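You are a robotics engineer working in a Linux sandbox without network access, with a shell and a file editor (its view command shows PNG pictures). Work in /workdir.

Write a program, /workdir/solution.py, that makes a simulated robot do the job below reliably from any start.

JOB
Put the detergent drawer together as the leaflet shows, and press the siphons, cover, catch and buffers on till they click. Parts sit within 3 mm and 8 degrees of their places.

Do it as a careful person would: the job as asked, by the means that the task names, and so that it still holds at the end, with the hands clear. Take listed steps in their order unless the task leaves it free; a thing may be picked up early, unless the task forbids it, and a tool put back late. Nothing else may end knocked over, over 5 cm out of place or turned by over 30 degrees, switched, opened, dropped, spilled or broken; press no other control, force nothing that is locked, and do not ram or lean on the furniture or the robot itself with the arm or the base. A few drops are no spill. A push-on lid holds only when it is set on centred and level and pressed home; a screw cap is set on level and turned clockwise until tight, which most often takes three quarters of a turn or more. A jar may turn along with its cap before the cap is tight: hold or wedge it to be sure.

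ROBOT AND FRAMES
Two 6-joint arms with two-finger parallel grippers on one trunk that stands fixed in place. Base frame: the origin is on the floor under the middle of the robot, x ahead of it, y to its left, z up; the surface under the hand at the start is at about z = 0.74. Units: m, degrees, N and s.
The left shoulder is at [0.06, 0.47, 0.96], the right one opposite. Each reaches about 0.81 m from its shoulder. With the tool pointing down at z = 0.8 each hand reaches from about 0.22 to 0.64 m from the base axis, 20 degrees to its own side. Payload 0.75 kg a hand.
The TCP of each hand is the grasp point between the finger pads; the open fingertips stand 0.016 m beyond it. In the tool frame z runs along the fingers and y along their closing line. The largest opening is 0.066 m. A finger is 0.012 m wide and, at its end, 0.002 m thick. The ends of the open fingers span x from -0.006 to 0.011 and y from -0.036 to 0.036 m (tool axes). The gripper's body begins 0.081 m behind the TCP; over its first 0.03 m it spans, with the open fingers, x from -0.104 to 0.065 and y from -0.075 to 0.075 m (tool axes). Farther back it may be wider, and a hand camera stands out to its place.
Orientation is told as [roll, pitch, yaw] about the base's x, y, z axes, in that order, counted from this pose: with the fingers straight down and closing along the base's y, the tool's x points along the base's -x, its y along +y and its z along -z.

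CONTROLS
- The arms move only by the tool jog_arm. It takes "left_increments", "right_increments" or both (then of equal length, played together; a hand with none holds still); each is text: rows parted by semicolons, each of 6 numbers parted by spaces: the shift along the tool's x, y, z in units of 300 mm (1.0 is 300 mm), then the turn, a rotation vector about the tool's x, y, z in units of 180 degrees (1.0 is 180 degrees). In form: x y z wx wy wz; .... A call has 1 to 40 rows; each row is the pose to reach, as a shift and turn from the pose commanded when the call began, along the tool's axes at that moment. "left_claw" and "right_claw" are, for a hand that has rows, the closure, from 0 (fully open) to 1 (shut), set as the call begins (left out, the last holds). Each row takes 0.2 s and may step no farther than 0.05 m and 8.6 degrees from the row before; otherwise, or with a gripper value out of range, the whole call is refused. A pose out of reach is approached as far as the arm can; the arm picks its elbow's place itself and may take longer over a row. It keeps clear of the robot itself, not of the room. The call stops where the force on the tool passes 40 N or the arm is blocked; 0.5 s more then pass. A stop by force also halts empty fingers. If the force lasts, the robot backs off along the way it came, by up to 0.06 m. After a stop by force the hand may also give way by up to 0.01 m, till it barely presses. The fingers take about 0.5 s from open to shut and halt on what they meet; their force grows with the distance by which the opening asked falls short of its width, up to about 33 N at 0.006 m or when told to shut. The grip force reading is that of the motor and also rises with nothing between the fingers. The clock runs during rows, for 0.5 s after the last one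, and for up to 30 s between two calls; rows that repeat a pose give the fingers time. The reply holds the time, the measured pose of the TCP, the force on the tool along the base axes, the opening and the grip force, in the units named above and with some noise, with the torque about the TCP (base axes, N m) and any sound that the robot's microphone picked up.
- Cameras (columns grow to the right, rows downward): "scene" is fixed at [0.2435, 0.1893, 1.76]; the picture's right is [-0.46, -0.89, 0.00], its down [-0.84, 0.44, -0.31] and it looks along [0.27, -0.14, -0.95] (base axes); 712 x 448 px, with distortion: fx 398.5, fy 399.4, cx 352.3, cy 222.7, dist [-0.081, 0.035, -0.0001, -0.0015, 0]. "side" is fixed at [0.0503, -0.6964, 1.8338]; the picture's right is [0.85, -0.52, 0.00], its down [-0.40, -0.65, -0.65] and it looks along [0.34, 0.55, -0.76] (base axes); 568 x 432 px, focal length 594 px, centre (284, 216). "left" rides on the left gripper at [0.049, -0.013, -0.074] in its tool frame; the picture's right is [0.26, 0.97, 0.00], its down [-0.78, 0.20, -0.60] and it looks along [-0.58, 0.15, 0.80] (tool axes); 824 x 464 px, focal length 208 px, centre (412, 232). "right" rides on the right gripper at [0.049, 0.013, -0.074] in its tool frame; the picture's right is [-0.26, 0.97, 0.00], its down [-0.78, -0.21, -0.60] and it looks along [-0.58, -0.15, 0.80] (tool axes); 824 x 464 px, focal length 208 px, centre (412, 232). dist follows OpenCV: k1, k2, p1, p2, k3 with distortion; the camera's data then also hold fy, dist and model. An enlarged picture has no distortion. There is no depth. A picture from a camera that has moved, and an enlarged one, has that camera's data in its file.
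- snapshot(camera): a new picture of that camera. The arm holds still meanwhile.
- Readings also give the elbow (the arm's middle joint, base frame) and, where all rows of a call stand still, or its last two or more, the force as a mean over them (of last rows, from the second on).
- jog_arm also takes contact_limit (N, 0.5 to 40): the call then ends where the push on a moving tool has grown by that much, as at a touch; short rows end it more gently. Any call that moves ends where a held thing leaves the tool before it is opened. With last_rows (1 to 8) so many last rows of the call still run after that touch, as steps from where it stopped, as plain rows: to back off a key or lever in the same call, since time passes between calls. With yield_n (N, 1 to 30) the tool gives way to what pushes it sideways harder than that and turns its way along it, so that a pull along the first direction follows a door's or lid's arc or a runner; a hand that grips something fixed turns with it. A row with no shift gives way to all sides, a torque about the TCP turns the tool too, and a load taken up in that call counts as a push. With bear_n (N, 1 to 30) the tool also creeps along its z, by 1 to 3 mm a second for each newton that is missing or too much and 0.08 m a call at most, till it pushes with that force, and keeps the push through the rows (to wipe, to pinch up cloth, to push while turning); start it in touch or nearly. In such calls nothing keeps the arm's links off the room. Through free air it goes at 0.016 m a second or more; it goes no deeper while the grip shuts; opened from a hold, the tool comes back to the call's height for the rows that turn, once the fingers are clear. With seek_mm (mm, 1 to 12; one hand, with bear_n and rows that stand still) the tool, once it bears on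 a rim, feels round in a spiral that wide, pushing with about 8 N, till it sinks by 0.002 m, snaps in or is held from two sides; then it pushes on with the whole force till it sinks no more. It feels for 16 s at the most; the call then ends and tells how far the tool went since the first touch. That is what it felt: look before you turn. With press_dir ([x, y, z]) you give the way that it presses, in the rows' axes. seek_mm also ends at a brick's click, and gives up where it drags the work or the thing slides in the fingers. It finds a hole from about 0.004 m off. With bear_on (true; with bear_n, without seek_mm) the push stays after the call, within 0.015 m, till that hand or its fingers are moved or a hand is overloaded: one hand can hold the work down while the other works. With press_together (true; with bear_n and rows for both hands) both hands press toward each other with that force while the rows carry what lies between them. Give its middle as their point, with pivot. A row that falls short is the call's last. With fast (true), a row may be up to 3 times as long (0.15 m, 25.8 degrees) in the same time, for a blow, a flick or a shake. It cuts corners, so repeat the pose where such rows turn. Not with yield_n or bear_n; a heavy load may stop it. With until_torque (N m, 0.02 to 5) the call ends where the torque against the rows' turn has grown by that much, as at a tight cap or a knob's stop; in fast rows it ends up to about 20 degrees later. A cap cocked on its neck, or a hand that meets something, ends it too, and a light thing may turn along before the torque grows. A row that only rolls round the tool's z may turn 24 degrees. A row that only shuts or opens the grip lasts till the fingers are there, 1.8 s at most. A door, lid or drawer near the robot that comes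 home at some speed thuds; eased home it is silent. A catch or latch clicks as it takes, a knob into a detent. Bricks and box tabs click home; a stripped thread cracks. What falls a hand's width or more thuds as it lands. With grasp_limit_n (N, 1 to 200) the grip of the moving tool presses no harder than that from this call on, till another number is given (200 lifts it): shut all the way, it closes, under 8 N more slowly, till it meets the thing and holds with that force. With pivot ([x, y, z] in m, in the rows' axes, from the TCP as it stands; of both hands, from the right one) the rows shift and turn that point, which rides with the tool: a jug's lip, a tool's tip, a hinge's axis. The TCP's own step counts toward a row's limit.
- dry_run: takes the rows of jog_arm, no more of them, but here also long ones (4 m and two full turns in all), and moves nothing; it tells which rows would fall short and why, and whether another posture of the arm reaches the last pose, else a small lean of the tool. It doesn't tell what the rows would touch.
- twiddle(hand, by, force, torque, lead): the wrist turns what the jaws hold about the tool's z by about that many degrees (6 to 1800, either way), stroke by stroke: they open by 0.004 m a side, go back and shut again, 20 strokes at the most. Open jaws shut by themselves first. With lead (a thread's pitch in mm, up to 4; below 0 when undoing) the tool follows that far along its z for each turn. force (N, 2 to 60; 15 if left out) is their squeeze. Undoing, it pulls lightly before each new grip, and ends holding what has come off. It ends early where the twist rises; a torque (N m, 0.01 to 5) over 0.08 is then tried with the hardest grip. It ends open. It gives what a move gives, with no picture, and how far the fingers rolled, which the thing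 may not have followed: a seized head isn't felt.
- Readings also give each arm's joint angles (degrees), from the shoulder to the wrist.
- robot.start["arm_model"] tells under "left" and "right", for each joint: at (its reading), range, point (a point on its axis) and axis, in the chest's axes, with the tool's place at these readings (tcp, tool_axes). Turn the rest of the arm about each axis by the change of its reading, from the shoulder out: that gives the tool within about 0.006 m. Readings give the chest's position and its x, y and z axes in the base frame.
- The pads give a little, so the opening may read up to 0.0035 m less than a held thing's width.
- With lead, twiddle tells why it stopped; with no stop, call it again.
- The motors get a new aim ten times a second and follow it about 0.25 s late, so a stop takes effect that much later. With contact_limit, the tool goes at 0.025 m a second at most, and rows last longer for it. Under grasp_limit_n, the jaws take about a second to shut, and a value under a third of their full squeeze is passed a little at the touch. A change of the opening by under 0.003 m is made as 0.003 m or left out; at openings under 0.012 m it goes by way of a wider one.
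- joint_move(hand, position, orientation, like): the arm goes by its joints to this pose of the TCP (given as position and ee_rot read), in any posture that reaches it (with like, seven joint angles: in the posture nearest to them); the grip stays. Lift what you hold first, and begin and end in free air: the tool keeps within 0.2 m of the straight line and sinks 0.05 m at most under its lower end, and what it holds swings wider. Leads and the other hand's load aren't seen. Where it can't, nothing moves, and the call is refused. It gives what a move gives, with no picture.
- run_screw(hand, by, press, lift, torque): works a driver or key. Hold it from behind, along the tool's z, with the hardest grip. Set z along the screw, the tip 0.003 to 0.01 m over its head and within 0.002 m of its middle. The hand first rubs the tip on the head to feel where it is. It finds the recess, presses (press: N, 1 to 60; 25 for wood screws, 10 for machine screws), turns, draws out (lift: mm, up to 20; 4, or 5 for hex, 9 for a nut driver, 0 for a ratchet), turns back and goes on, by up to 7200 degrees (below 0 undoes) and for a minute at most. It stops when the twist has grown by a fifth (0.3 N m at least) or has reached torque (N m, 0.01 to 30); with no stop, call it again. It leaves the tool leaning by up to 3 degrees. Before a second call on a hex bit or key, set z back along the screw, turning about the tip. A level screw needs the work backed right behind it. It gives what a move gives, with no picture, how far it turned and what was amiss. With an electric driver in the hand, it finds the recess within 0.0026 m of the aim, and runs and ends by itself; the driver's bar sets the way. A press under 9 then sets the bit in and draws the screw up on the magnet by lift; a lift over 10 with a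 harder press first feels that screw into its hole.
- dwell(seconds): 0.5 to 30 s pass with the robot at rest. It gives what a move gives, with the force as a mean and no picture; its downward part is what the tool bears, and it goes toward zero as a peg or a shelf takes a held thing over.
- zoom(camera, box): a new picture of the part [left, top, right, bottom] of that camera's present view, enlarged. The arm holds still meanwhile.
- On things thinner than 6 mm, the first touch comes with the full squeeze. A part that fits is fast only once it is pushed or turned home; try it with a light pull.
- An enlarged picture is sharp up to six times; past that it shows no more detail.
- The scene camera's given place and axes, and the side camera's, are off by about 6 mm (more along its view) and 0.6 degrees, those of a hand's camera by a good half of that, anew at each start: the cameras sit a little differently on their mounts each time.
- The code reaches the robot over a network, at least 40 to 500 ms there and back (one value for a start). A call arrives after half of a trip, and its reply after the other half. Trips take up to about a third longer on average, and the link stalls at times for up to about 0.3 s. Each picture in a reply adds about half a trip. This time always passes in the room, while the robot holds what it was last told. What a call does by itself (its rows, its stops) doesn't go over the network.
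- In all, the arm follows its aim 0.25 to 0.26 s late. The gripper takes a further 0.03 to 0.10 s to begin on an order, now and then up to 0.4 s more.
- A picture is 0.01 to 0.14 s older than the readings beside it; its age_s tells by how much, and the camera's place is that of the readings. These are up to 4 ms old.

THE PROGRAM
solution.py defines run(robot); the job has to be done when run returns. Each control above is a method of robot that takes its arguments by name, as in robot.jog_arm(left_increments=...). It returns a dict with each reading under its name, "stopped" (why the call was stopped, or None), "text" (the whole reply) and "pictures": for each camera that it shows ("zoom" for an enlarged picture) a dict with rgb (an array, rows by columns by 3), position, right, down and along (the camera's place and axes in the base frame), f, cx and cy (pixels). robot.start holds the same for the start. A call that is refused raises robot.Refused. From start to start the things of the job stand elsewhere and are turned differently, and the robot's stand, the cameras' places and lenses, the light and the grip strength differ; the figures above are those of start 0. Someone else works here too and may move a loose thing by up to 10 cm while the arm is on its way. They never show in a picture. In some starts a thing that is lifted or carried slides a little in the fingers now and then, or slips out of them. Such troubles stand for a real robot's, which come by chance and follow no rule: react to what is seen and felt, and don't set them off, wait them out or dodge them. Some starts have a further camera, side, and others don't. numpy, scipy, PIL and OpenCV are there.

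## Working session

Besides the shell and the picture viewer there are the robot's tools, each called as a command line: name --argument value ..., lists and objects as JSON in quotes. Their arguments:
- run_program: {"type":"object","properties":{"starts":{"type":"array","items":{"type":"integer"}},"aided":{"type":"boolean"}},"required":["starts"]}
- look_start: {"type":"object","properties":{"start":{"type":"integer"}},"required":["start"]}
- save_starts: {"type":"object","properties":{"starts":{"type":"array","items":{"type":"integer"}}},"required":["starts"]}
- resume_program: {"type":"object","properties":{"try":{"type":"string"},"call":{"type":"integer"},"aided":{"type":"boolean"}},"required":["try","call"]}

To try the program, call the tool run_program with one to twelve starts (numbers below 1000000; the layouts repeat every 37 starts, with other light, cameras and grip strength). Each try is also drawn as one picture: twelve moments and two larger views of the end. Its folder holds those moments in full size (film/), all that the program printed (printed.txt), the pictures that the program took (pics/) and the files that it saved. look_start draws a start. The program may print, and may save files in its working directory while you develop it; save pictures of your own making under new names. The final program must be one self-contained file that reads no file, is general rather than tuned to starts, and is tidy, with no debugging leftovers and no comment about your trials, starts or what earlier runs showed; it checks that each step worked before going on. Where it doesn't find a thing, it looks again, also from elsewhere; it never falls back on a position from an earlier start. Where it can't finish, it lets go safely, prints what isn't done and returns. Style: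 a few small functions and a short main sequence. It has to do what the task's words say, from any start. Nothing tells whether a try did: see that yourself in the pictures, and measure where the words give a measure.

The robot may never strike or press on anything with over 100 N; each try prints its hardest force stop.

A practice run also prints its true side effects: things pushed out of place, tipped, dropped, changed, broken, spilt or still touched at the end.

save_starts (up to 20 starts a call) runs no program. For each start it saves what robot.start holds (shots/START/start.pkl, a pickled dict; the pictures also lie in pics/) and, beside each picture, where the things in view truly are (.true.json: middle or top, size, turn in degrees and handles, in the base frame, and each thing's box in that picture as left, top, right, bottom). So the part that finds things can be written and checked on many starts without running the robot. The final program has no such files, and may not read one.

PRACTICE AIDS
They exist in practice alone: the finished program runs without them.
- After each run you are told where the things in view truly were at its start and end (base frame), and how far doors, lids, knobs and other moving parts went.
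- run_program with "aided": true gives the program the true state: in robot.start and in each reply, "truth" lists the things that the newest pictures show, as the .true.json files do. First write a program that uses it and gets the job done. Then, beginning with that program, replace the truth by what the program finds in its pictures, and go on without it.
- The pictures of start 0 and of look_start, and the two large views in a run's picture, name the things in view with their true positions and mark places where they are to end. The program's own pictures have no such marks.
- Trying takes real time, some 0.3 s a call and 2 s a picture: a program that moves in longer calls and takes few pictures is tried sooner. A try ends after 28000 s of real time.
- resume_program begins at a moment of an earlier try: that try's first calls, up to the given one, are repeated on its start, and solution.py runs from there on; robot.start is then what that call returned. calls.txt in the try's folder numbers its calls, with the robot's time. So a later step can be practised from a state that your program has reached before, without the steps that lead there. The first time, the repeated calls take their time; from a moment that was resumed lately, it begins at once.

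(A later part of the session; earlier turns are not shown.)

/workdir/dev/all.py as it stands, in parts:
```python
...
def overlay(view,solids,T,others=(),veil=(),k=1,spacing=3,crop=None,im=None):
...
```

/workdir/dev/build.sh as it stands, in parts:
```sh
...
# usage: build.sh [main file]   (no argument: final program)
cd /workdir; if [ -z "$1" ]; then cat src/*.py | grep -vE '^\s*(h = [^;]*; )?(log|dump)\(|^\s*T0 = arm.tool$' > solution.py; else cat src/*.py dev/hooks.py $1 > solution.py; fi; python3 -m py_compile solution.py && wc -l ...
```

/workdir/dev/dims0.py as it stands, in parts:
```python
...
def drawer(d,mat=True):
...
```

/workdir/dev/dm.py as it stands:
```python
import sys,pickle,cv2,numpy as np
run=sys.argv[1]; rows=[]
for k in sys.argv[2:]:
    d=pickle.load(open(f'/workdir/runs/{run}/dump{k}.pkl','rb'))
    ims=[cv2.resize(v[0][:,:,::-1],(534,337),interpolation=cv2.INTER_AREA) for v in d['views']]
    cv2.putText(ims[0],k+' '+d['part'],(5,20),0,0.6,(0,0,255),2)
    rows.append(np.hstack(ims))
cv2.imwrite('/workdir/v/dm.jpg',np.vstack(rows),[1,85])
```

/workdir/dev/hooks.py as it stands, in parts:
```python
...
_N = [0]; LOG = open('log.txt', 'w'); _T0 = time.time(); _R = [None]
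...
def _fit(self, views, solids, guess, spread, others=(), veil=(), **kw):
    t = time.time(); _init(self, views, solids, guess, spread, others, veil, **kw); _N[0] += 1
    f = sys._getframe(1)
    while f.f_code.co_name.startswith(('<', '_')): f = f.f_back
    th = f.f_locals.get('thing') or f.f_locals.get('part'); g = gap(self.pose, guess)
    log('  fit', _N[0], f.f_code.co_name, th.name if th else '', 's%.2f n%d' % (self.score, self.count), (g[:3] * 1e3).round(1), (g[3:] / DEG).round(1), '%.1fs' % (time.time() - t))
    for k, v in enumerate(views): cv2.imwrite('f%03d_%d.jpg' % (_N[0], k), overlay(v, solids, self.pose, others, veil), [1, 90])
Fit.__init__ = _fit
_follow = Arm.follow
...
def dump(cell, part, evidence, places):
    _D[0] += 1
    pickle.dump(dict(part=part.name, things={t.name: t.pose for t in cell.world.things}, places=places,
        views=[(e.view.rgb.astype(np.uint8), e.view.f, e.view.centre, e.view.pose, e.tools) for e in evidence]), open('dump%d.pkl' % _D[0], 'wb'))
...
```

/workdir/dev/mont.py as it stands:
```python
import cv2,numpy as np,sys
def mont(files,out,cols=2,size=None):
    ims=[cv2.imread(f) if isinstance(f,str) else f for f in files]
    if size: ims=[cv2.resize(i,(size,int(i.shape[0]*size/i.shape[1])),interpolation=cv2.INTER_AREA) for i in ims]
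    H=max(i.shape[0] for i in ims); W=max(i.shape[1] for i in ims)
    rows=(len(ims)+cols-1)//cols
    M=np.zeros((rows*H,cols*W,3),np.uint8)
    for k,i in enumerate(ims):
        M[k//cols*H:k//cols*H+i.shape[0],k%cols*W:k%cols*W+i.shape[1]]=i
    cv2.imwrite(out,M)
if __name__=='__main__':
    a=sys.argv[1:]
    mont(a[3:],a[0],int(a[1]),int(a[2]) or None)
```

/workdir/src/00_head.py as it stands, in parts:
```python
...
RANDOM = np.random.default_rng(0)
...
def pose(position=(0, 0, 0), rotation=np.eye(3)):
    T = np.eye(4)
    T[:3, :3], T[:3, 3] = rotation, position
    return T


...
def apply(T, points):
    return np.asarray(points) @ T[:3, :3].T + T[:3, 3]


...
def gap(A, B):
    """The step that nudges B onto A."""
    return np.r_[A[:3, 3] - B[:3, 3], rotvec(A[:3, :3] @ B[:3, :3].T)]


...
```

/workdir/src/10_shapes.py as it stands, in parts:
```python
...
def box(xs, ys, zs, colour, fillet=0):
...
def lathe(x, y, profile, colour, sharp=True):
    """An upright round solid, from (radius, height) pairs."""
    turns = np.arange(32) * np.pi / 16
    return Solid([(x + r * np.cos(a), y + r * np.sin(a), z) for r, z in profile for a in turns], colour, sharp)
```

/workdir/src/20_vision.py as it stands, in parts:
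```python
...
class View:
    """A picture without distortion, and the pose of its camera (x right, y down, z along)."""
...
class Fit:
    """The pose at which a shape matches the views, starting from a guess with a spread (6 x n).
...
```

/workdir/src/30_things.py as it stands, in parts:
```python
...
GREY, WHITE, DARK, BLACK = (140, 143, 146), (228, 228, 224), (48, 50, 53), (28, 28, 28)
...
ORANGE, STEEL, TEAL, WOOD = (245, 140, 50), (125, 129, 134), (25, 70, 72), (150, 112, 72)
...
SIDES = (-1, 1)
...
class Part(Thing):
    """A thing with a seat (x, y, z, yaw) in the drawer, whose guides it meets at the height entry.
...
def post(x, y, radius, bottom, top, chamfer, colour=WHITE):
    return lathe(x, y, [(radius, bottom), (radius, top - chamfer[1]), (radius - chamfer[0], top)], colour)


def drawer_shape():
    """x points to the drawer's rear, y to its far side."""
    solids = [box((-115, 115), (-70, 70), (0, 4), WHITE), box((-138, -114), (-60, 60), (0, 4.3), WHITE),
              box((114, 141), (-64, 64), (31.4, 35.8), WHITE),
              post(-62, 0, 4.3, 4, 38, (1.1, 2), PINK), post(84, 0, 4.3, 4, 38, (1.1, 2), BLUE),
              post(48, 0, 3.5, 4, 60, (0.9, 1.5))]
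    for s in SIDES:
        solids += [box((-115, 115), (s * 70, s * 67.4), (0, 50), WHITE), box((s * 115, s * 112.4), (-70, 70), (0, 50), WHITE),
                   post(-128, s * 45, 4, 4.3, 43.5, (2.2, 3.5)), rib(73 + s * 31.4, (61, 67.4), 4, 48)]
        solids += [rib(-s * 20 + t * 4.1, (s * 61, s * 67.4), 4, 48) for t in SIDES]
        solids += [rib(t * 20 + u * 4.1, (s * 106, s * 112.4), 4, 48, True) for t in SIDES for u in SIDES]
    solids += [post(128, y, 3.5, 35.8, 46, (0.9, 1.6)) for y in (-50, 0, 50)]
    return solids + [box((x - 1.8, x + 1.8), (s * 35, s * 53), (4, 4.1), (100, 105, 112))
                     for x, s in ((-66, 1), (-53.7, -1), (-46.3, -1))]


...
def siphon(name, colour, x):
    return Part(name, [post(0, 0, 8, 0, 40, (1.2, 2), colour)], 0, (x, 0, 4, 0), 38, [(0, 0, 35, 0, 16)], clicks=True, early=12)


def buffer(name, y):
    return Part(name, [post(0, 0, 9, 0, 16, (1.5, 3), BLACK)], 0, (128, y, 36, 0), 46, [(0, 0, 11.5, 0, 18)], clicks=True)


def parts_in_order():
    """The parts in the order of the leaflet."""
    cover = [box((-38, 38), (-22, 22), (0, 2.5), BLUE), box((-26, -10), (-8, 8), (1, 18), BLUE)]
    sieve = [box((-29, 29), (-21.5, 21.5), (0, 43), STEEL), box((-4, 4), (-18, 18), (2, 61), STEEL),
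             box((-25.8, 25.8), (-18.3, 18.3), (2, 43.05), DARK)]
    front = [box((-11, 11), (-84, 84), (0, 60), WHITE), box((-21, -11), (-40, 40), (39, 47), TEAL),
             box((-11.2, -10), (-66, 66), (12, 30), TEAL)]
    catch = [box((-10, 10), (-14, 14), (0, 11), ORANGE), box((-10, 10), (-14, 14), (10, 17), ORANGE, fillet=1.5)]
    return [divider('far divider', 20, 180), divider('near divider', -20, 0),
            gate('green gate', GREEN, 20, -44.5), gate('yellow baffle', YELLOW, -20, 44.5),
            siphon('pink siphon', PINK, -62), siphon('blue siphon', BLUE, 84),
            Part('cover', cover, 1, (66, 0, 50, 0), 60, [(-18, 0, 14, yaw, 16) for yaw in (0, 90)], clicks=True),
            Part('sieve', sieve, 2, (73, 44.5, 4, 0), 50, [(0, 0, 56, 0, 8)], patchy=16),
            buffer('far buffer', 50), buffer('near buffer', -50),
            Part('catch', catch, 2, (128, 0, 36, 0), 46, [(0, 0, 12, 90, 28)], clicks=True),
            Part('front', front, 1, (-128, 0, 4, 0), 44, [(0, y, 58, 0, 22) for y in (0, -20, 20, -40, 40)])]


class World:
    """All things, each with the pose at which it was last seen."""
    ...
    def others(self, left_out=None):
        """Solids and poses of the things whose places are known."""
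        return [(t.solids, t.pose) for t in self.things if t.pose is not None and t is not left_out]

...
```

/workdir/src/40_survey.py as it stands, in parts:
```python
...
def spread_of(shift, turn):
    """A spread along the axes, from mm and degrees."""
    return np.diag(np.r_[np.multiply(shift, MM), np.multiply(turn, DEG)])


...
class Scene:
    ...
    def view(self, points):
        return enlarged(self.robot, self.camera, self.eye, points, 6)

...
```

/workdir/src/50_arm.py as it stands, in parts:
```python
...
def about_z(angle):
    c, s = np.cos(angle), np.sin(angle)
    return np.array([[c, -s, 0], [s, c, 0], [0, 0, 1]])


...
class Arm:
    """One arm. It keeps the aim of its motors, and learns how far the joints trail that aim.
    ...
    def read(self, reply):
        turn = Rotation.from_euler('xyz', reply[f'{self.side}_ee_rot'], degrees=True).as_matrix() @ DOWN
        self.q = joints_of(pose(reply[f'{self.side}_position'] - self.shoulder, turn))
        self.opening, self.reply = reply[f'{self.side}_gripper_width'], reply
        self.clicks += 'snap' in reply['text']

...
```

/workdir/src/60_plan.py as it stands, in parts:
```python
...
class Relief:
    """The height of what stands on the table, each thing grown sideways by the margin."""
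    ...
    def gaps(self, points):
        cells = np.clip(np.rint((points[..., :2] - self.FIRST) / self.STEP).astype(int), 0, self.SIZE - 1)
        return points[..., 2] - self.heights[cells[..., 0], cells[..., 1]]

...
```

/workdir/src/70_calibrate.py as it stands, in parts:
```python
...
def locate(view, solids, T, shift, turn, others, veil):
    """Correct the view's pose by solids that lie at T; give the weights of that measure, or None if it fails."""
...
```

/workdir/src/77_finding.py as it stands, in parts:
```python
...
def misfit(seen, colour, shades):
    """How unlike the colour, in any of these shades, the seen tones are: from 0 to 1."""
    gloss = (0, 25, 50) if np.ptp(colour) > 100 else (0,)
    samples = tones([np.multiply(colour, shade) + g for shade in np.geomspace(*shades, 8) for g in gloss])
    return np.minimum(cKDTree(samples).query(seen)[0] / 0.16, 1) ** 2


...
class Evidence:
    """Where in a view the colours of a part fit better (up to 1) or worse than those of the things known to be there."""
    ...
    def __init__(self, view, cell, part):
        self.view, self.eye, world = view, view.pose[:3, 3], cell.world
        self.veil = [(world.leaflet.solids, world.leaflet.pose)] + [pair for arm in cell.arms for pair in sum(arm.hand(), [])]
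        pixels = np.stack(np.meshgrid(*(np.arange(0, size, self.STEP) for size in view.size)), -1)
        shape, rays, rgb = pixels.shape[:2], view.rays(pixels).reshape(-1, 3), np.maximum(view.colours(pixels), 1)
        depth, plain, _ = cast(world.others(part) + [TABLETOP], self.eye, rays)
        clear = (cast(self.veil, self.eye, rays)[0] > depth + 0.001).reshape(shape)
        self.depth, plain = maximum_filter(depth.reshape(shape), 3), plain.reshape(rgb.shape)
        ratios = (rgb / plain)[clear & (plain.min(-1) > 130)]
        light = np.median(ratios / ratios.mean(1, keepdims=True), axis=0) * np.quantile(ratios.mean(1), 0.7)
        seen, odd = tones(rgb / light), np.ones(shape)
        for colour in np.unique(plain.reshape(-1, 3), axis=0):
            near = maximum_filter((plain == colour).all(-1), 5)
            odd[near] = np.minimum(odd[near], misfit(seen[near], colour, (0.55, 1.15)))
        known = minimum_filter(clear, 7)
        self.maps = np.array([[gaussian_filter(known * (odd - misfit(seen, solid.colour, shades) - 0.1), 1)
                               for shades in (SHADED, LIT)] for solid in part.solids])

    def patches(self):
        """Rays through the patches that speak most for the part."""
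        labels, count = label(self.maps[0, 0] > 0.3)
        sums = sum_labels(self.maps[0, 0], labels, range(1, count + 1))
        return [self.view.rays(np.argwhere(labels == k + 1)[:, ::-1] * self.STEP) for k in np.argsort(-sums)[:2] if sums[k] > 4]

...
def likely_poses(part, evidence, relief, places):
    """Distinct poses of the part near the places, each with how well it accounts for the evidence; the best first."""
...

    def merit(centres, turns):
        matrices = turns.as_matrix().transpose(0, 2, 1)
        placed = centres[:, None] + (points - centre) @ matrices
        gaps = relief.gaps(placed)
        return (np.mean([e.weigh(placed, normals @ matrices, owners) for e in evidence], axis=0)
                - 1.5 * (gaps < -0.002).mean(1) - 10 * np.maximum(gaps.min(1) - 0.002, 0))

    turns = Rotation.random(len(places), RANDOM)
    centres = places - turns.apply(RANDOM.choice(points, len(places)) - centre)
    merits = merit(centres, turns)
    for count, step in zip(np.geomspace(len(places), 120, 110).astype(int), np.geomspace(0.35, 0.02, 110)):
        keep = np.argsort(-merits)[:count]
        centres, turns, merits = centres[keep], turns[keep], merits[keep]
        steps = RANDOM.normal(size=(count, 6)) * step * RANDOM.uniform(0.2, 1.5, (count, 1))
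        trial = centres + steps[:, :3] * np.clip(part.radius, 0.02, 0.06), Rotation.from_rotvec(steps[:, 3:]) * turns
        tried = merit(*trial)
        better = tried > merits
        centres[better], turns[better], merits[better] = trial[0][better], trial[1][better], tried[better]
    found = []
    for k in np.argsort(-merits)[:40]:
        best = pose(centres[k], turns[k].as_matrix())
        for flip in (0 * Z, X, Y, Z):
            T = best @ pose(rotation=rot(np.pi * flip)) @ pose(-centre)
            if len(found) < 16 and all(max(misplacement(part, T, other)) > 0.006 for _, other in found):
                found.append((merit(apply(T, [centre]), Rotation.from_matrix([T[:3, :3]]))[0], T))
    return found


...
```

View /workdir/v/m.jpg

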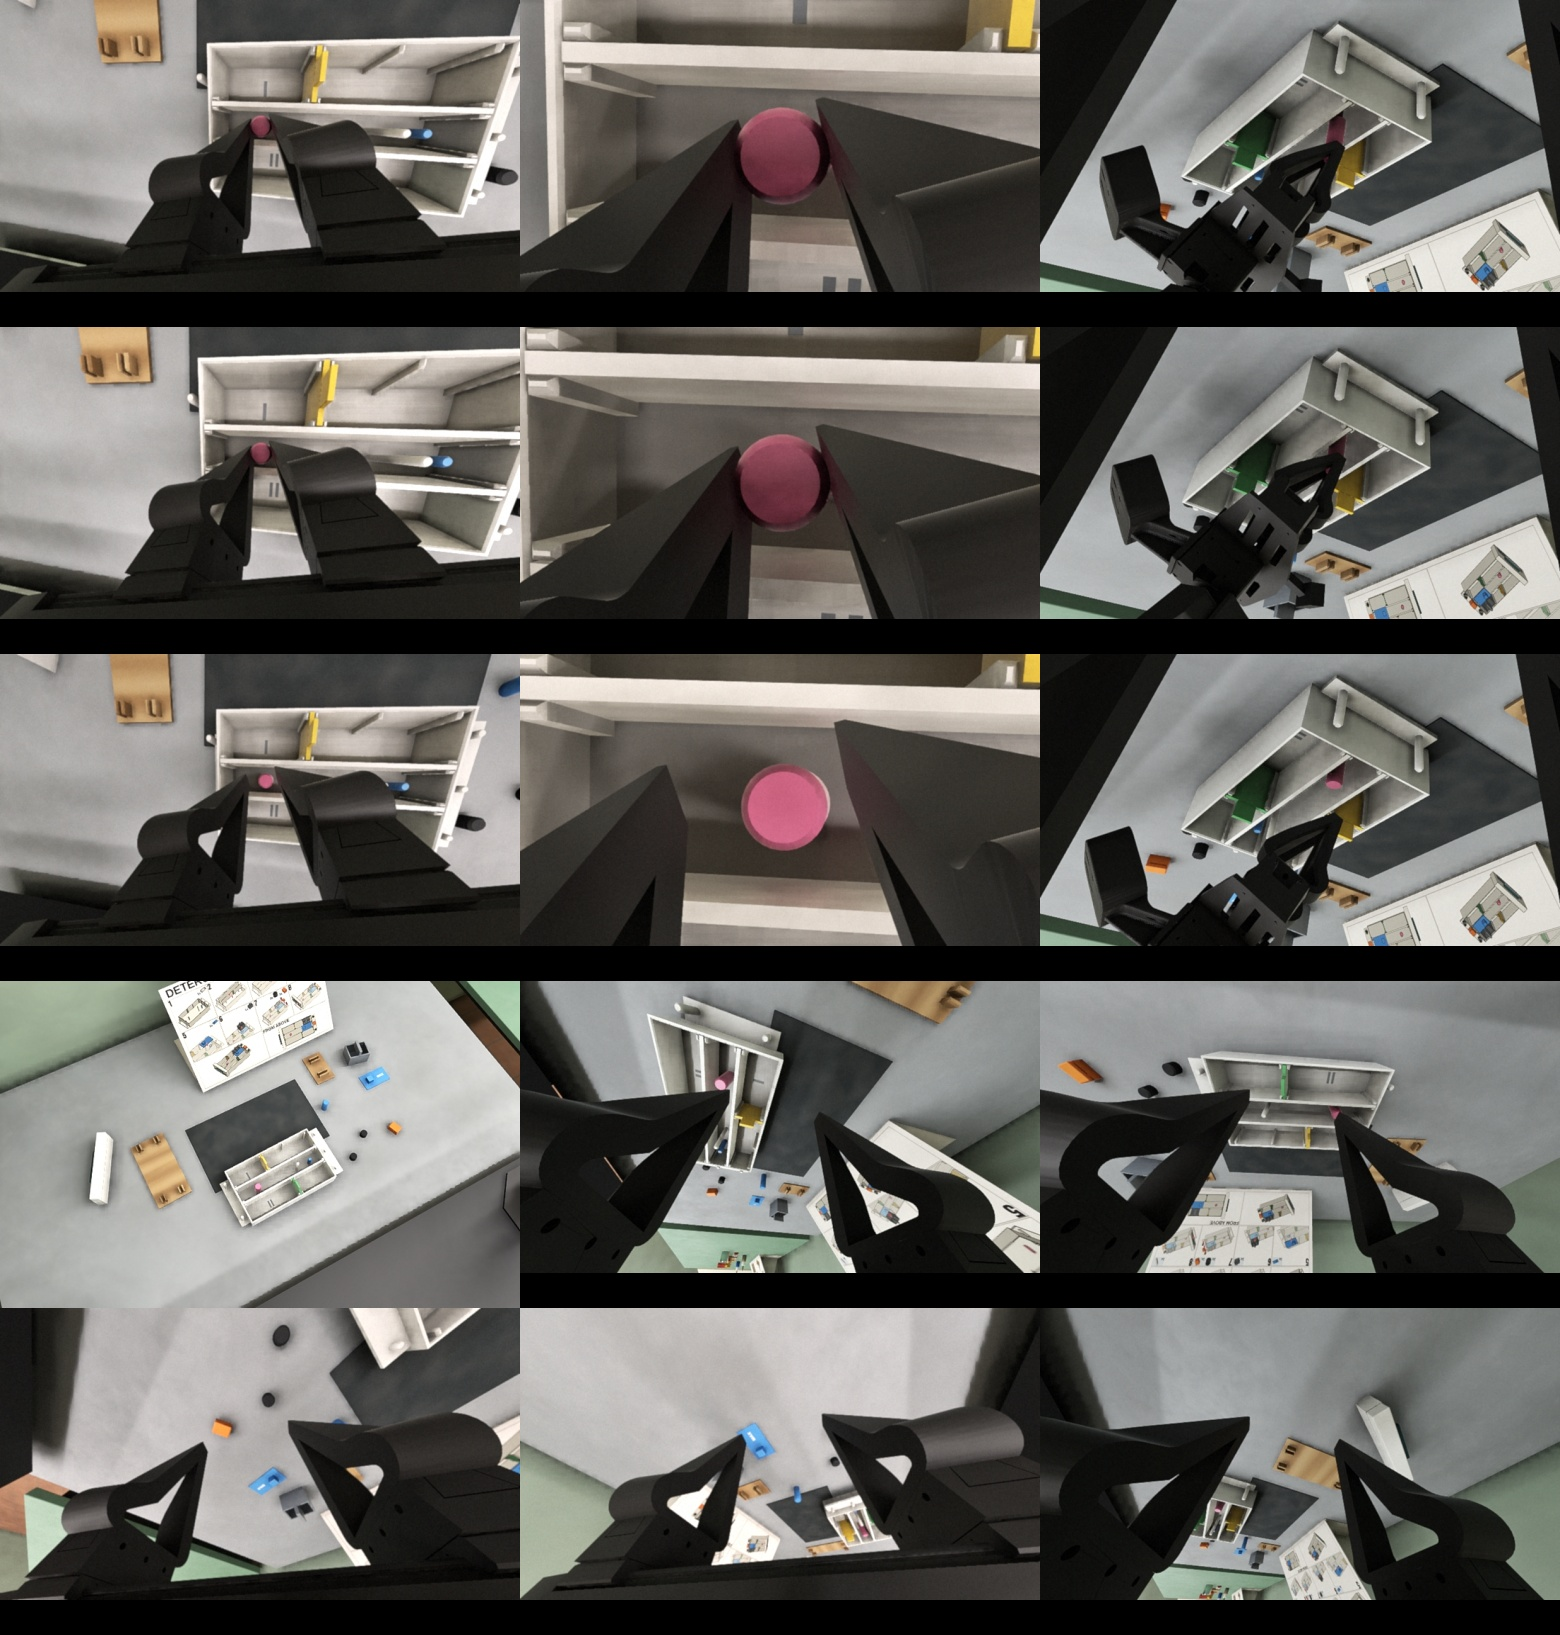

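```bash
cd /workdir; cat runs/036_start45/pics/310_zoom.json | head -c 700; echo; sed -i '1a log=lambda *a: print(*a)\ndump=lambda *a: None' dev/all.py; cat > dev/r1.py <<'E'
exec(open('/workdir/dev/all.py').read())
from PIL import Image
def load(run,name):
    d=json.load(open(f'/workdir/runs/{run}/pics/{name}.json')); d['rgb']=np.array(Image.open(f'/workdir/runs/{run}/pics/{name}.png').convert('RGB')); return View(d)
if __name__=='__main__':
    run='036_start45'; w=World(); w.drawer.pose=pose((0.41,0.018,0.743),about_z(-np.pi/2))
    for p in w.parts[:4]: p.pose=w.drawer.pose@p.seat
    part=w.parts[4]
    full,z,wz=[load(run,n) for n in ('309_right','310_zoom','311_zoom')]
    for v in (full,wz):
        for fr in ((12,3.5),(12,3.5),(5,1),(2,.4)):
            r=locate(v,w.drawer.solids,w.drawer.pose,*fr,w.others(w.drawer),[]); print(r is not None,end=' ')
    z.pose=full.pose
    T=w.drawer.pose@part.seat; ims=[]
    for sp in (spread_of((0.5, 0.5, 1), (0.5, 0.5, 0.5)), spread_of((2, 2, 7), (2, 2, 2))):
        for V in ([z],[wz],[z,wz]):
            f=Fit(V,part.solids,T,sp,w.others(part),[],spacing=4); print(len(V),'s%.2f n%d'%(f.score,f.count),gap(f.pose,T)*[1e3,1e3,1e3,57,57,57])
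        ims+=[overlay(v,part.solids,f.pose,w.others(part)) for v in V]
    mont(ims,'/workdir/v/m.jpg',2)
E
python3 dev/r1.py
```

```text
{"position": [0.4091, 0.0792, 0.9236], "right": [0.0591, -0.9849, -0.1627], "down": [-0.9875, -0.0816, 0.1345], "along": [-0.1457, 0.1528, -0.9775], "f": 1244.4, "cx": 364.2, "cy": 426.1, "age_s": 0.049}
True True True True True True True True 1 s0.30 n42 [-0.4   0.12  0.25  0.87  0.   -0.05]
1 s0.62 n7 [-0.3  -0.65  2.14  0.28  0.1   0.02]
2 s0.30 n46 [-0.24  0.19  0.21  0.94 -0.27 -0.08]
1 s0.29 n42 [-0.3   0.15  0.25  0.91 -0.16 -0.19]
1 s0.68 n7 [-0.74 -1.44  1.88 -0.14  1.23  0.14]
2 s0.28 n36 [-2.49 -0.12 -0.12  0.48  3.14 -0.3 ]
```

View /workdir/v/m.jpg

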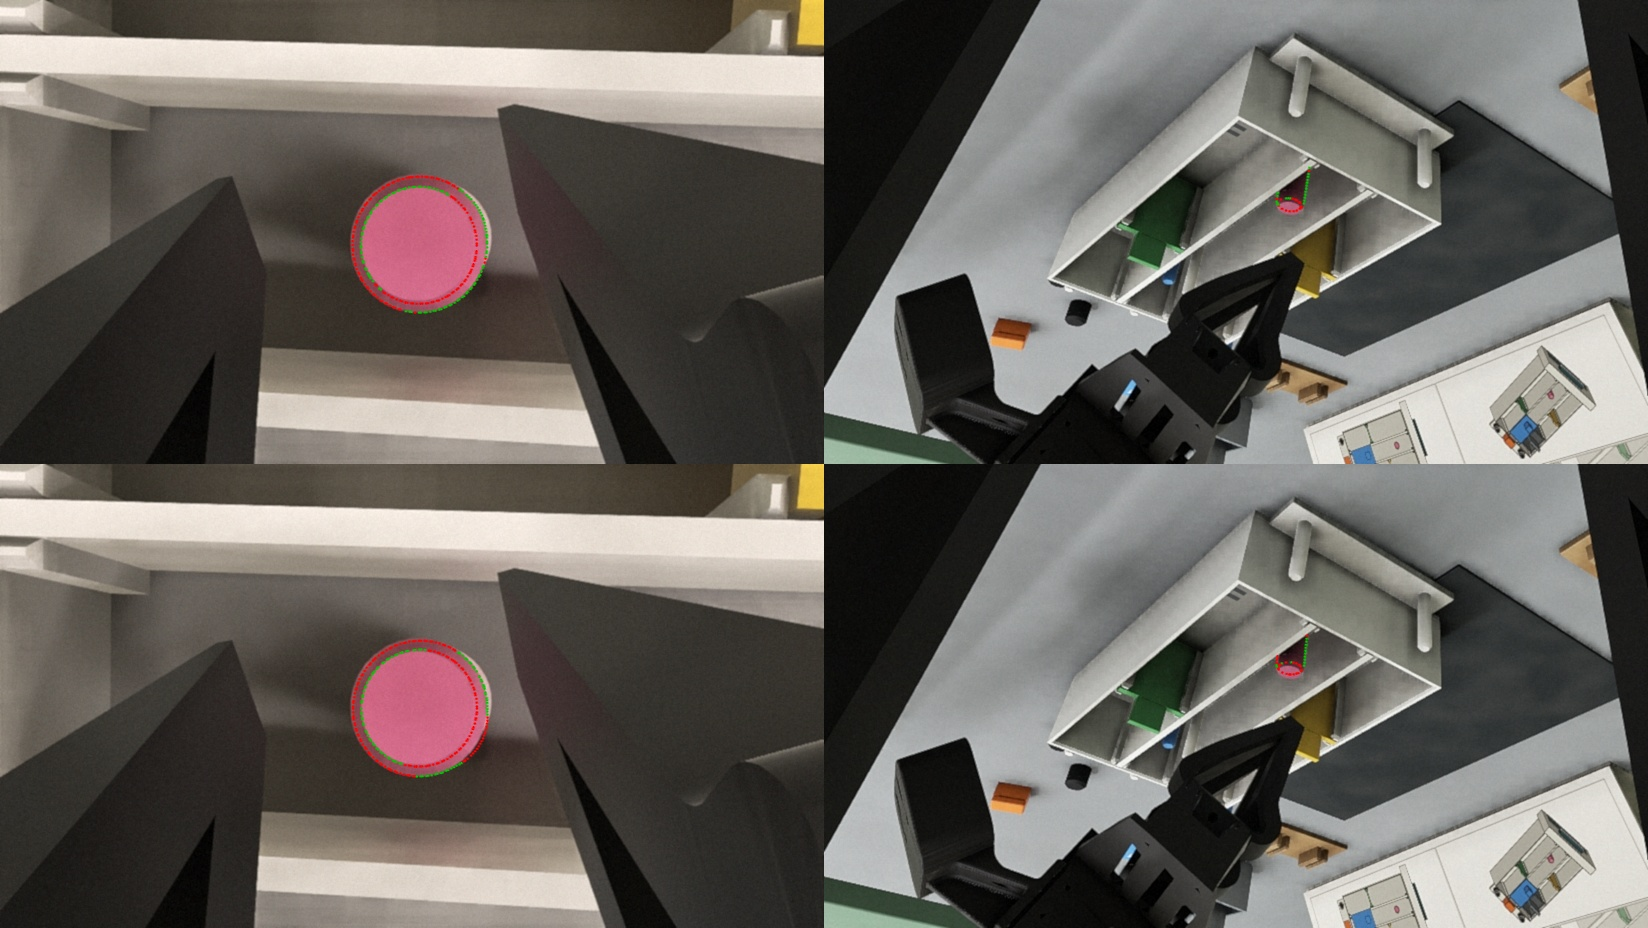

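```bash
cd /workdir; python3 - <<'E'
s=open('dev/hooks.py').read()
s=s.replace("""    for k, v in enumerate(views): cv2.imwrite('f%03d_%d.jpg' % (_N[0], k), overlay(v, solids, self.pose, others, veil), [1, 90])
""","""    for k, v in enumerate(views): cv2.imwrite('f%03d_%d.jpg' % (_N[0], k), overlay(v, solids, self.pose, others, veil), [1, 85])
    g = f
    while g.f_code.co_name in ('fit_part', 'locate', 'measure', 'look_at'): g = g.f_back
    if f.f_code.co_name != 'measure' or self.score > 0.3:
        pickle.dump(dict(n=_N[0], where=f.f_code.co_name, caller=g.f_code.co_name, name=th.name if th else '', views=[_view(v) for v in views], solids=_solids(solids), guess=guess, spread=spread,
            others=[(_solids(a), T) for a, T in others], veil=[(_solids(a), T) for a, T in veil], kw=kw, pose=self.pose, score=self.score), _FITS); _FITS.flush()
_FITS = open('fits.pkl', 'wb'); _V = [0]; _S = {}
def _view(v):
    if not hasattr(v, 'number'):
        _V[0] += 1; v.number = _V[0]; pickle.dump(('view', v.number, cv2.imencode('.jpg', v.rgb.astype(np.uint8), [1, 97, cv2.IMWRITE_JPEG_SAMPLING_FACTOR, 0x111111])[1]), _FITS)
    return v.number, v.f, v.centre, v.pose
def _solids(L):
    out = []
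    for a in L:
        key = a.corners.tobytes() + a.colour.tobytes()
        if key not in _S: _S[key] = len(_S); pickle.dump(('solid', _S[key], a.corners, a.colour, a.sharp), _FITS)
        out.append(_S[key])
    return out
""")
open('dev/hooks.py','w').write(s)
E
cat > dev/f1.py <<'E'
exec(open('/workdir/dev/all.py').read())
import types
def mkview(rgb,f,c,P): return View(dict(rgb=rgb,f=f,cx=c[0]+.5,cy=c[1]+.5,right=P[:3,0],down=P[:3,1],along=P[:3,2],position=P[:3,3]))
class FA:
    def __init__(s,t,o): s.tool,s.opening=t,o
    hand=Arm.hand
def loaddump(run,k,kind='dump'):
    d=pickle.load(open(f'/workdir/runs/{run}/{kind}{k}.pkl','rb')); w=World()
    for t in w.things: t.pose=d['things'][t.name]
    part=[p for p in w.parts if p.name==d['part']][0]
    ev=[Evidence(mkview(*v[:4]),types.SimpleNamespace(world=w,arms=[FA(*a) for a in v[4]]),part) for v in d['views']]
    return w,part,ev,d.get('places')
def showmap(e,k=0):
    m=e.maps[0,k]; im=np.zeros(m.shape+(3,),np.uint8); im[...,1]=np.clip(m,0,1)*255; im[...,2]=np.clip(-m,0,1)*120
    return cv2.resize(im,tuple(int(v) for v in e.view.size),interpolation=cv2.INTER_NEAREST)
if __name__=='__main__' and len(sys.argv)>2:
    ims=[]
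    for k in sys.argv[2:]:
        w,part,ev,pl=loaddump(sys.argv[1],k.lstrip('o'),'over' if k[0]=='o' else 'dump')
        for e in ev: ims+=[e.view.rgb.astype(np.uint8)[:,:,::-1].copy(),showmap(e,0),showmap(e,1)]
    mont(ims,'/workdir/v/m.jpg',3,500)
E
ls runs/035_start40/over*; python3 dev/f1.py 035_start40 o13 23 o7
```

```text
runs/035_start40/over1.pkl
runs/035_start40/over12.pkl
runs/035_start40/over13.pkl
runs/035_start40/over3.pkl
runs/035_start40/over4.pkl
runs/035_start40/over5.pkl
runs/035_start40/over6.pkl
runs/035_start40/over7.pkl
```

View /workdir/v/m.jpg

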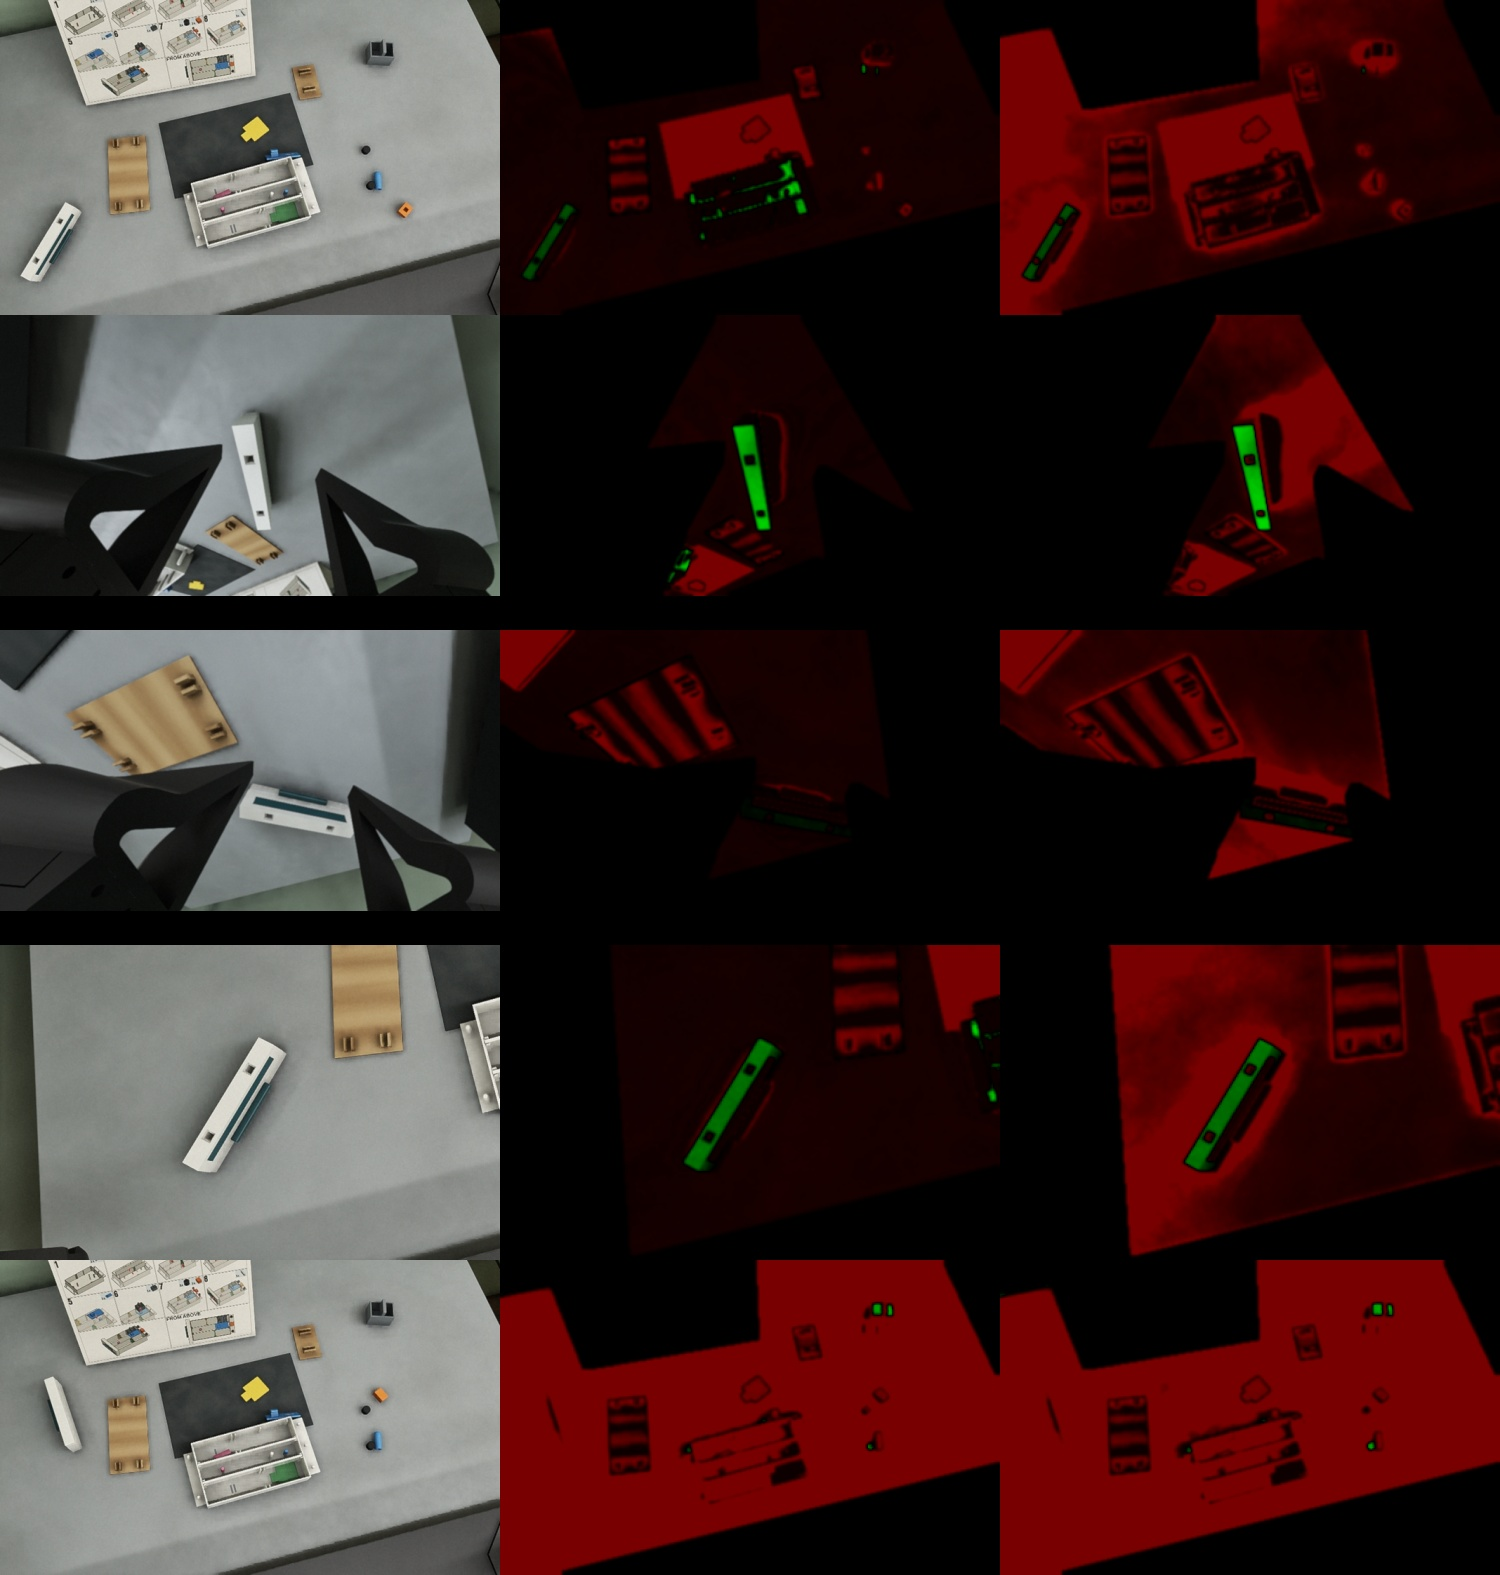

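```bash
cd /workdir; python3 dev/dm.py 035_start40 5 11 12
```

```text
(no output)
```

View /workdir/v/dm.jpg

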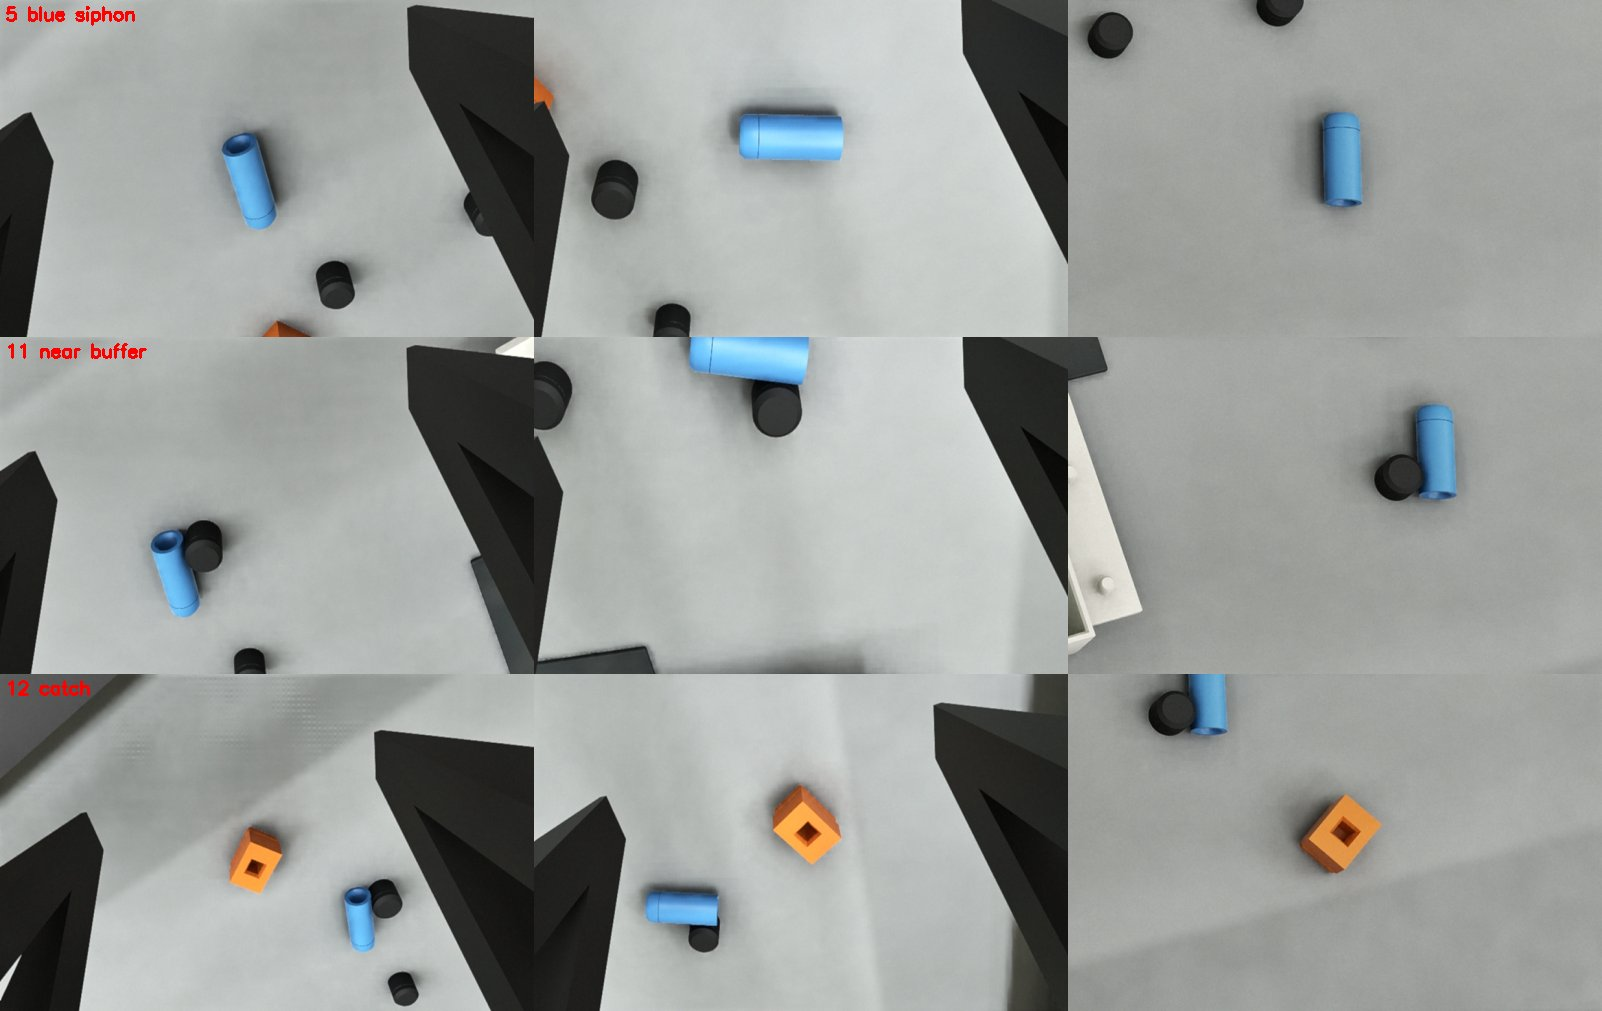

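```bash
cd /workdir; python3 - <<'E'
def sub(f,a,b,n=1):
    s=open(f).read(); assert s.count(a)>=1,(f,a); open(f,'w').write(s.replace(a,b,n))
f='src/30_things.py'
sub(f,'''def drawer_shape():''','''def hole(y, half, colour, square=False):
    """The dark mouth of a hole in an underside."""
    shade = np.multiply(colour, 0.4)
    if square:
        return box((-half, half), (y - half, y + half), (-0.05, 0.05), shade)
    return lathe(0, y, [(half, -0.05), (half, 0.05)], shade)


def drawer_shape():''')
sub(f,'''    return Part(name, [post(0, 0, 8, 0, 40, (1.2, 2), colour)], 0, (x, 0, 4, 0), 38, [(0, 0, 35, 0, 16)], clicks=True, early=12)''',
'''    solids = [post(0, 0, 8, 0, 40, (1.2, 2), colour), hole(0, 6.2, colour)]
    return Part(name, solids, 0, (x, 0, 4, 0), 38, [(0, 0, 35, 0, 16)], clicks=True, early=12)''')
sub(f,'''    return Part(name, [post(0, 0, 9, 0, 16, (1.5, 3), BLACK)], 0, (128, y, 36, 0), 46, [(0, 0, 11.5, 0, 18)], clicks=True)''',
'''    solids = [post(0, 0, 9, 0, 16, (1.5, 3), BLACK), hole(0, 5, BLACK)]
    return Part(name, solids, 0, (128, y, 36, 0), 46, [(0, 0, 11.5, 0, 18)], clicks=True)''')
sub(f,'''             box((-11.2, -10), (-66, 66), (12, 30), TEAL)]''','''             box((-11.2, -10), (-66, 66), (12, 30), TEAL)] + [hole(45 * s, 6, WHITE, True) for s in SIDES]''')
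sub(f,'''(10, 17), ORANGE, fillet=1.5)]''','''(10, 17), ORANGE, fillet=1.5),
             hole(0, 5, ORANGE, True)]''')
f='src/77_finding.py'
sub(f,"misfit(seen[near], colour, (0.55, 1.15))","misfit(seen[near], colour, (min(80 / colour.max(), 0.55), 1.15))")
sub(f,"self.maps[0, 0] > 0.3","self.maps[0, 0] > 0.2")
s=open(f).read()
a=s.index("    turns = Rotation.random(len(places), RANDOM)"); b=s.index("    found = []\n    for k in np.argsort(-merits)[:40]")
s=s[:a]+'''    count, flat = len(places), np.arange(len(places)) % 3 > 0
    turns = (Rotation.from_rotvec(np.outer(RANDOM.uniform(0, 2 * np.pi, count), Z) + RANDOM.normal(size=(count, 3)) * ~flat[:, None])
             * Rotation.create_group('O')[RANDOM.integers(24, size=count)])
    centres = places - turns.apply(RANDOM.choice(points, count) - centre)
    centres[:, 2] -= flat * (relief.gaps(centres) + (turns.as_matrix()[:, 2] @ (part.corners - centre).T).min(1))
    merits = merit(centres, turns)
    for count, step in zip(np.geomspace(count, 120, 110).astype(int), np.geomspace(0.35, 0.02, 110)):
        keep = np.argsort(-merits)[:count]
        centres, turns, merits = centres[keep], turns[keep], merits[keep]
        steps = RANDOM.normal(size=(count, 6)) * step * RANDOM.uniform(0.2, 1.5, (count, 1))
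        steps[RANDOM.random(count) < 0.5, 2:5] = 0
        trial = centres + steps[:, :3] * np.clip(part.radius, 0.02, 0.06), Rotation.from_rotvec(steps[:, 3:]) * turns
        tried = merit(*trial)
        better = tried > merits
        centres[better], turns[better], merits[better] = trial[0][better], trial[1][better], tried[better]
'''+s[b:]
open(f,'w').write(s)
E
cat > dev/f2.py <<'E'
exec(open('/workdir/dev/f1.py').read().split("if __name__")[0])
ims=[]
for k in sys.argv[2:]:
    t=time.time(); w,part,ev,pl=loaddump(sys.argv[1],k)
    L=likely_poses(part,ev,Relief(w.others(part),0),pl); t1=time.time()-t
    fits=[(m,Fit([e.view for e in ev[:2]], part.solids, T, spread_of([1.5] * 3, [3] * 3), w.others(part), ev[0].veil + ev[1].veil, spacing=4)) for m,T in L]
    fits.sort(key=lambda p:-p[0]-p[1].score)
    print(k,part.name,'%.0fs %.0fs'%(t1,time.time()-t),len(fits),' | '.join('m%.2f s%.2f n%d z%s'%(m,f.score,f.count,f.pose[:3,2].round(1)) for m,f in fits[:4]))
    f=fits[0][1]; ims+=[overlay(e.view,part.solids,f.pose,w.others(part),e.veil) for e in ev]
mont(ims,'/workdir/v/m.jpg',3,520)
E
python3 dev/f2.py 035_start40 1 3 4 5 6 11 12 23 7 13
```

```text
1 green gate 11s 12s 16 m0.36 s0.26 n48 z[-0.1 -1.   0.2] | m0.40 s0.22 n42 z[-0.1  1.  -0.2] | m0.36 s0.20 n39 z[-0.7  0.1  0.7] | m0.20 s0.34 n67 z[ 0.3 -0.8 -0.4]
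3 yellow baffle 11s 13s 10 m1.16 s0.76 n247 z[-0.4  0.9 -0. ] | m1.13 s0.76 n247 z[-0.4  0.9 -0. ] | m1.12 s0.77 n246 z[-0.4  0.9  0. ] | m1.10 s0.76 n245 z[-0.4  0.9 -0. ]
4 pink siphon 11s 12s 4 m0.24 s0.35 n37 z[-0.2  1.  -0. ] | m0.12 s0.41 n56 z[ 0.2 -1.   0. ] | m0.24 s0.29 n30 z[-0.2  0.9  0.3] | m0.13 s0.20 n32 z[ 0.2 -1.  -0.2]
5 blue siphon 11s 12s 2 m0.59 s0.54 n50 z[-1.   0.3  0. ] | m0.54 s0.53 n67 z[ 0.9 -0.3 -0. ]
6 cover 12s 14s 16 m0.10 s0.59 n94 z[ 0.9 -0.1  0.5] | m0.10 s0.55 n84 z[ 0.9 -0.1  0.4] | m-0.06 s0.53 n65 z[-0.9  0.1 -0.4] | m-0.08 s0.53 n66 z[-0.9  0.1 -0.4]
11 near buffer 10s 11s 6 m0.44 s0.64 n86 z[-0. -0.  1.] | m0.30 s0.59 n95 z[ 0. -0. -1.] | m0.42 s0.40 n52 z[0.1 1.  0. ] | m0.43 s0.37 n51 z[-1.   0.1 -0.1]
12 catch 8s 9s 16 m0.40 s0.49 n77 z[ 0. -0.  1.] | m0.41 s0.47 n73 z[ 0.1 -0.1  1. ] | m0.39 s0.34 n49 z[ 0.4 -0.5  0.8] | m0.38 s0.33 n66 z[-0.4 -0.1  0.9]
23 front 10s 13s 16 m0.03 s0.49 n193 z[ 0.  0. -1.] | m-0.01 s0.50 n152 z[-0.5 -0.4  0.8] | m0.05 s0.44 n172 z[ 0.2  0.2 -1. ] | m-0.02 s0.49 n132 z[-0. -0.  1.]
7 near buffer 10s 11s 6 m0.56 s0.30 n44 z[0.2 0.8 0.5] | m0.56 s0.18 n22 z[-0.9  0.4 -0.2] | m0.56 s0.15 n19 z[ 0.1 -0.6  0.8] | m0.46 s0.18 n27 z[ 1.  -0.3  0. ]
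13 front 11s 13s 16 m0.00 s0.10 n42 z[ 0.6 -0.1  0.8] | m0.00 s0.04 n5 z[0.8 0.3 0.5] | m0.00 s0.04 n22 z[-0.7  0.2 -0.7] | m-0.00 s0.04 n10 z[0.8 0.2 0.6]
```

```bash
cd /workdir; python3 dev/f2.py 035_start40 1 4 5 12 >/dev/null; cp v/m.jpg v/m2.jpg; python3 dev/f1.py 035_start40 1
```

```text
(no output)
```

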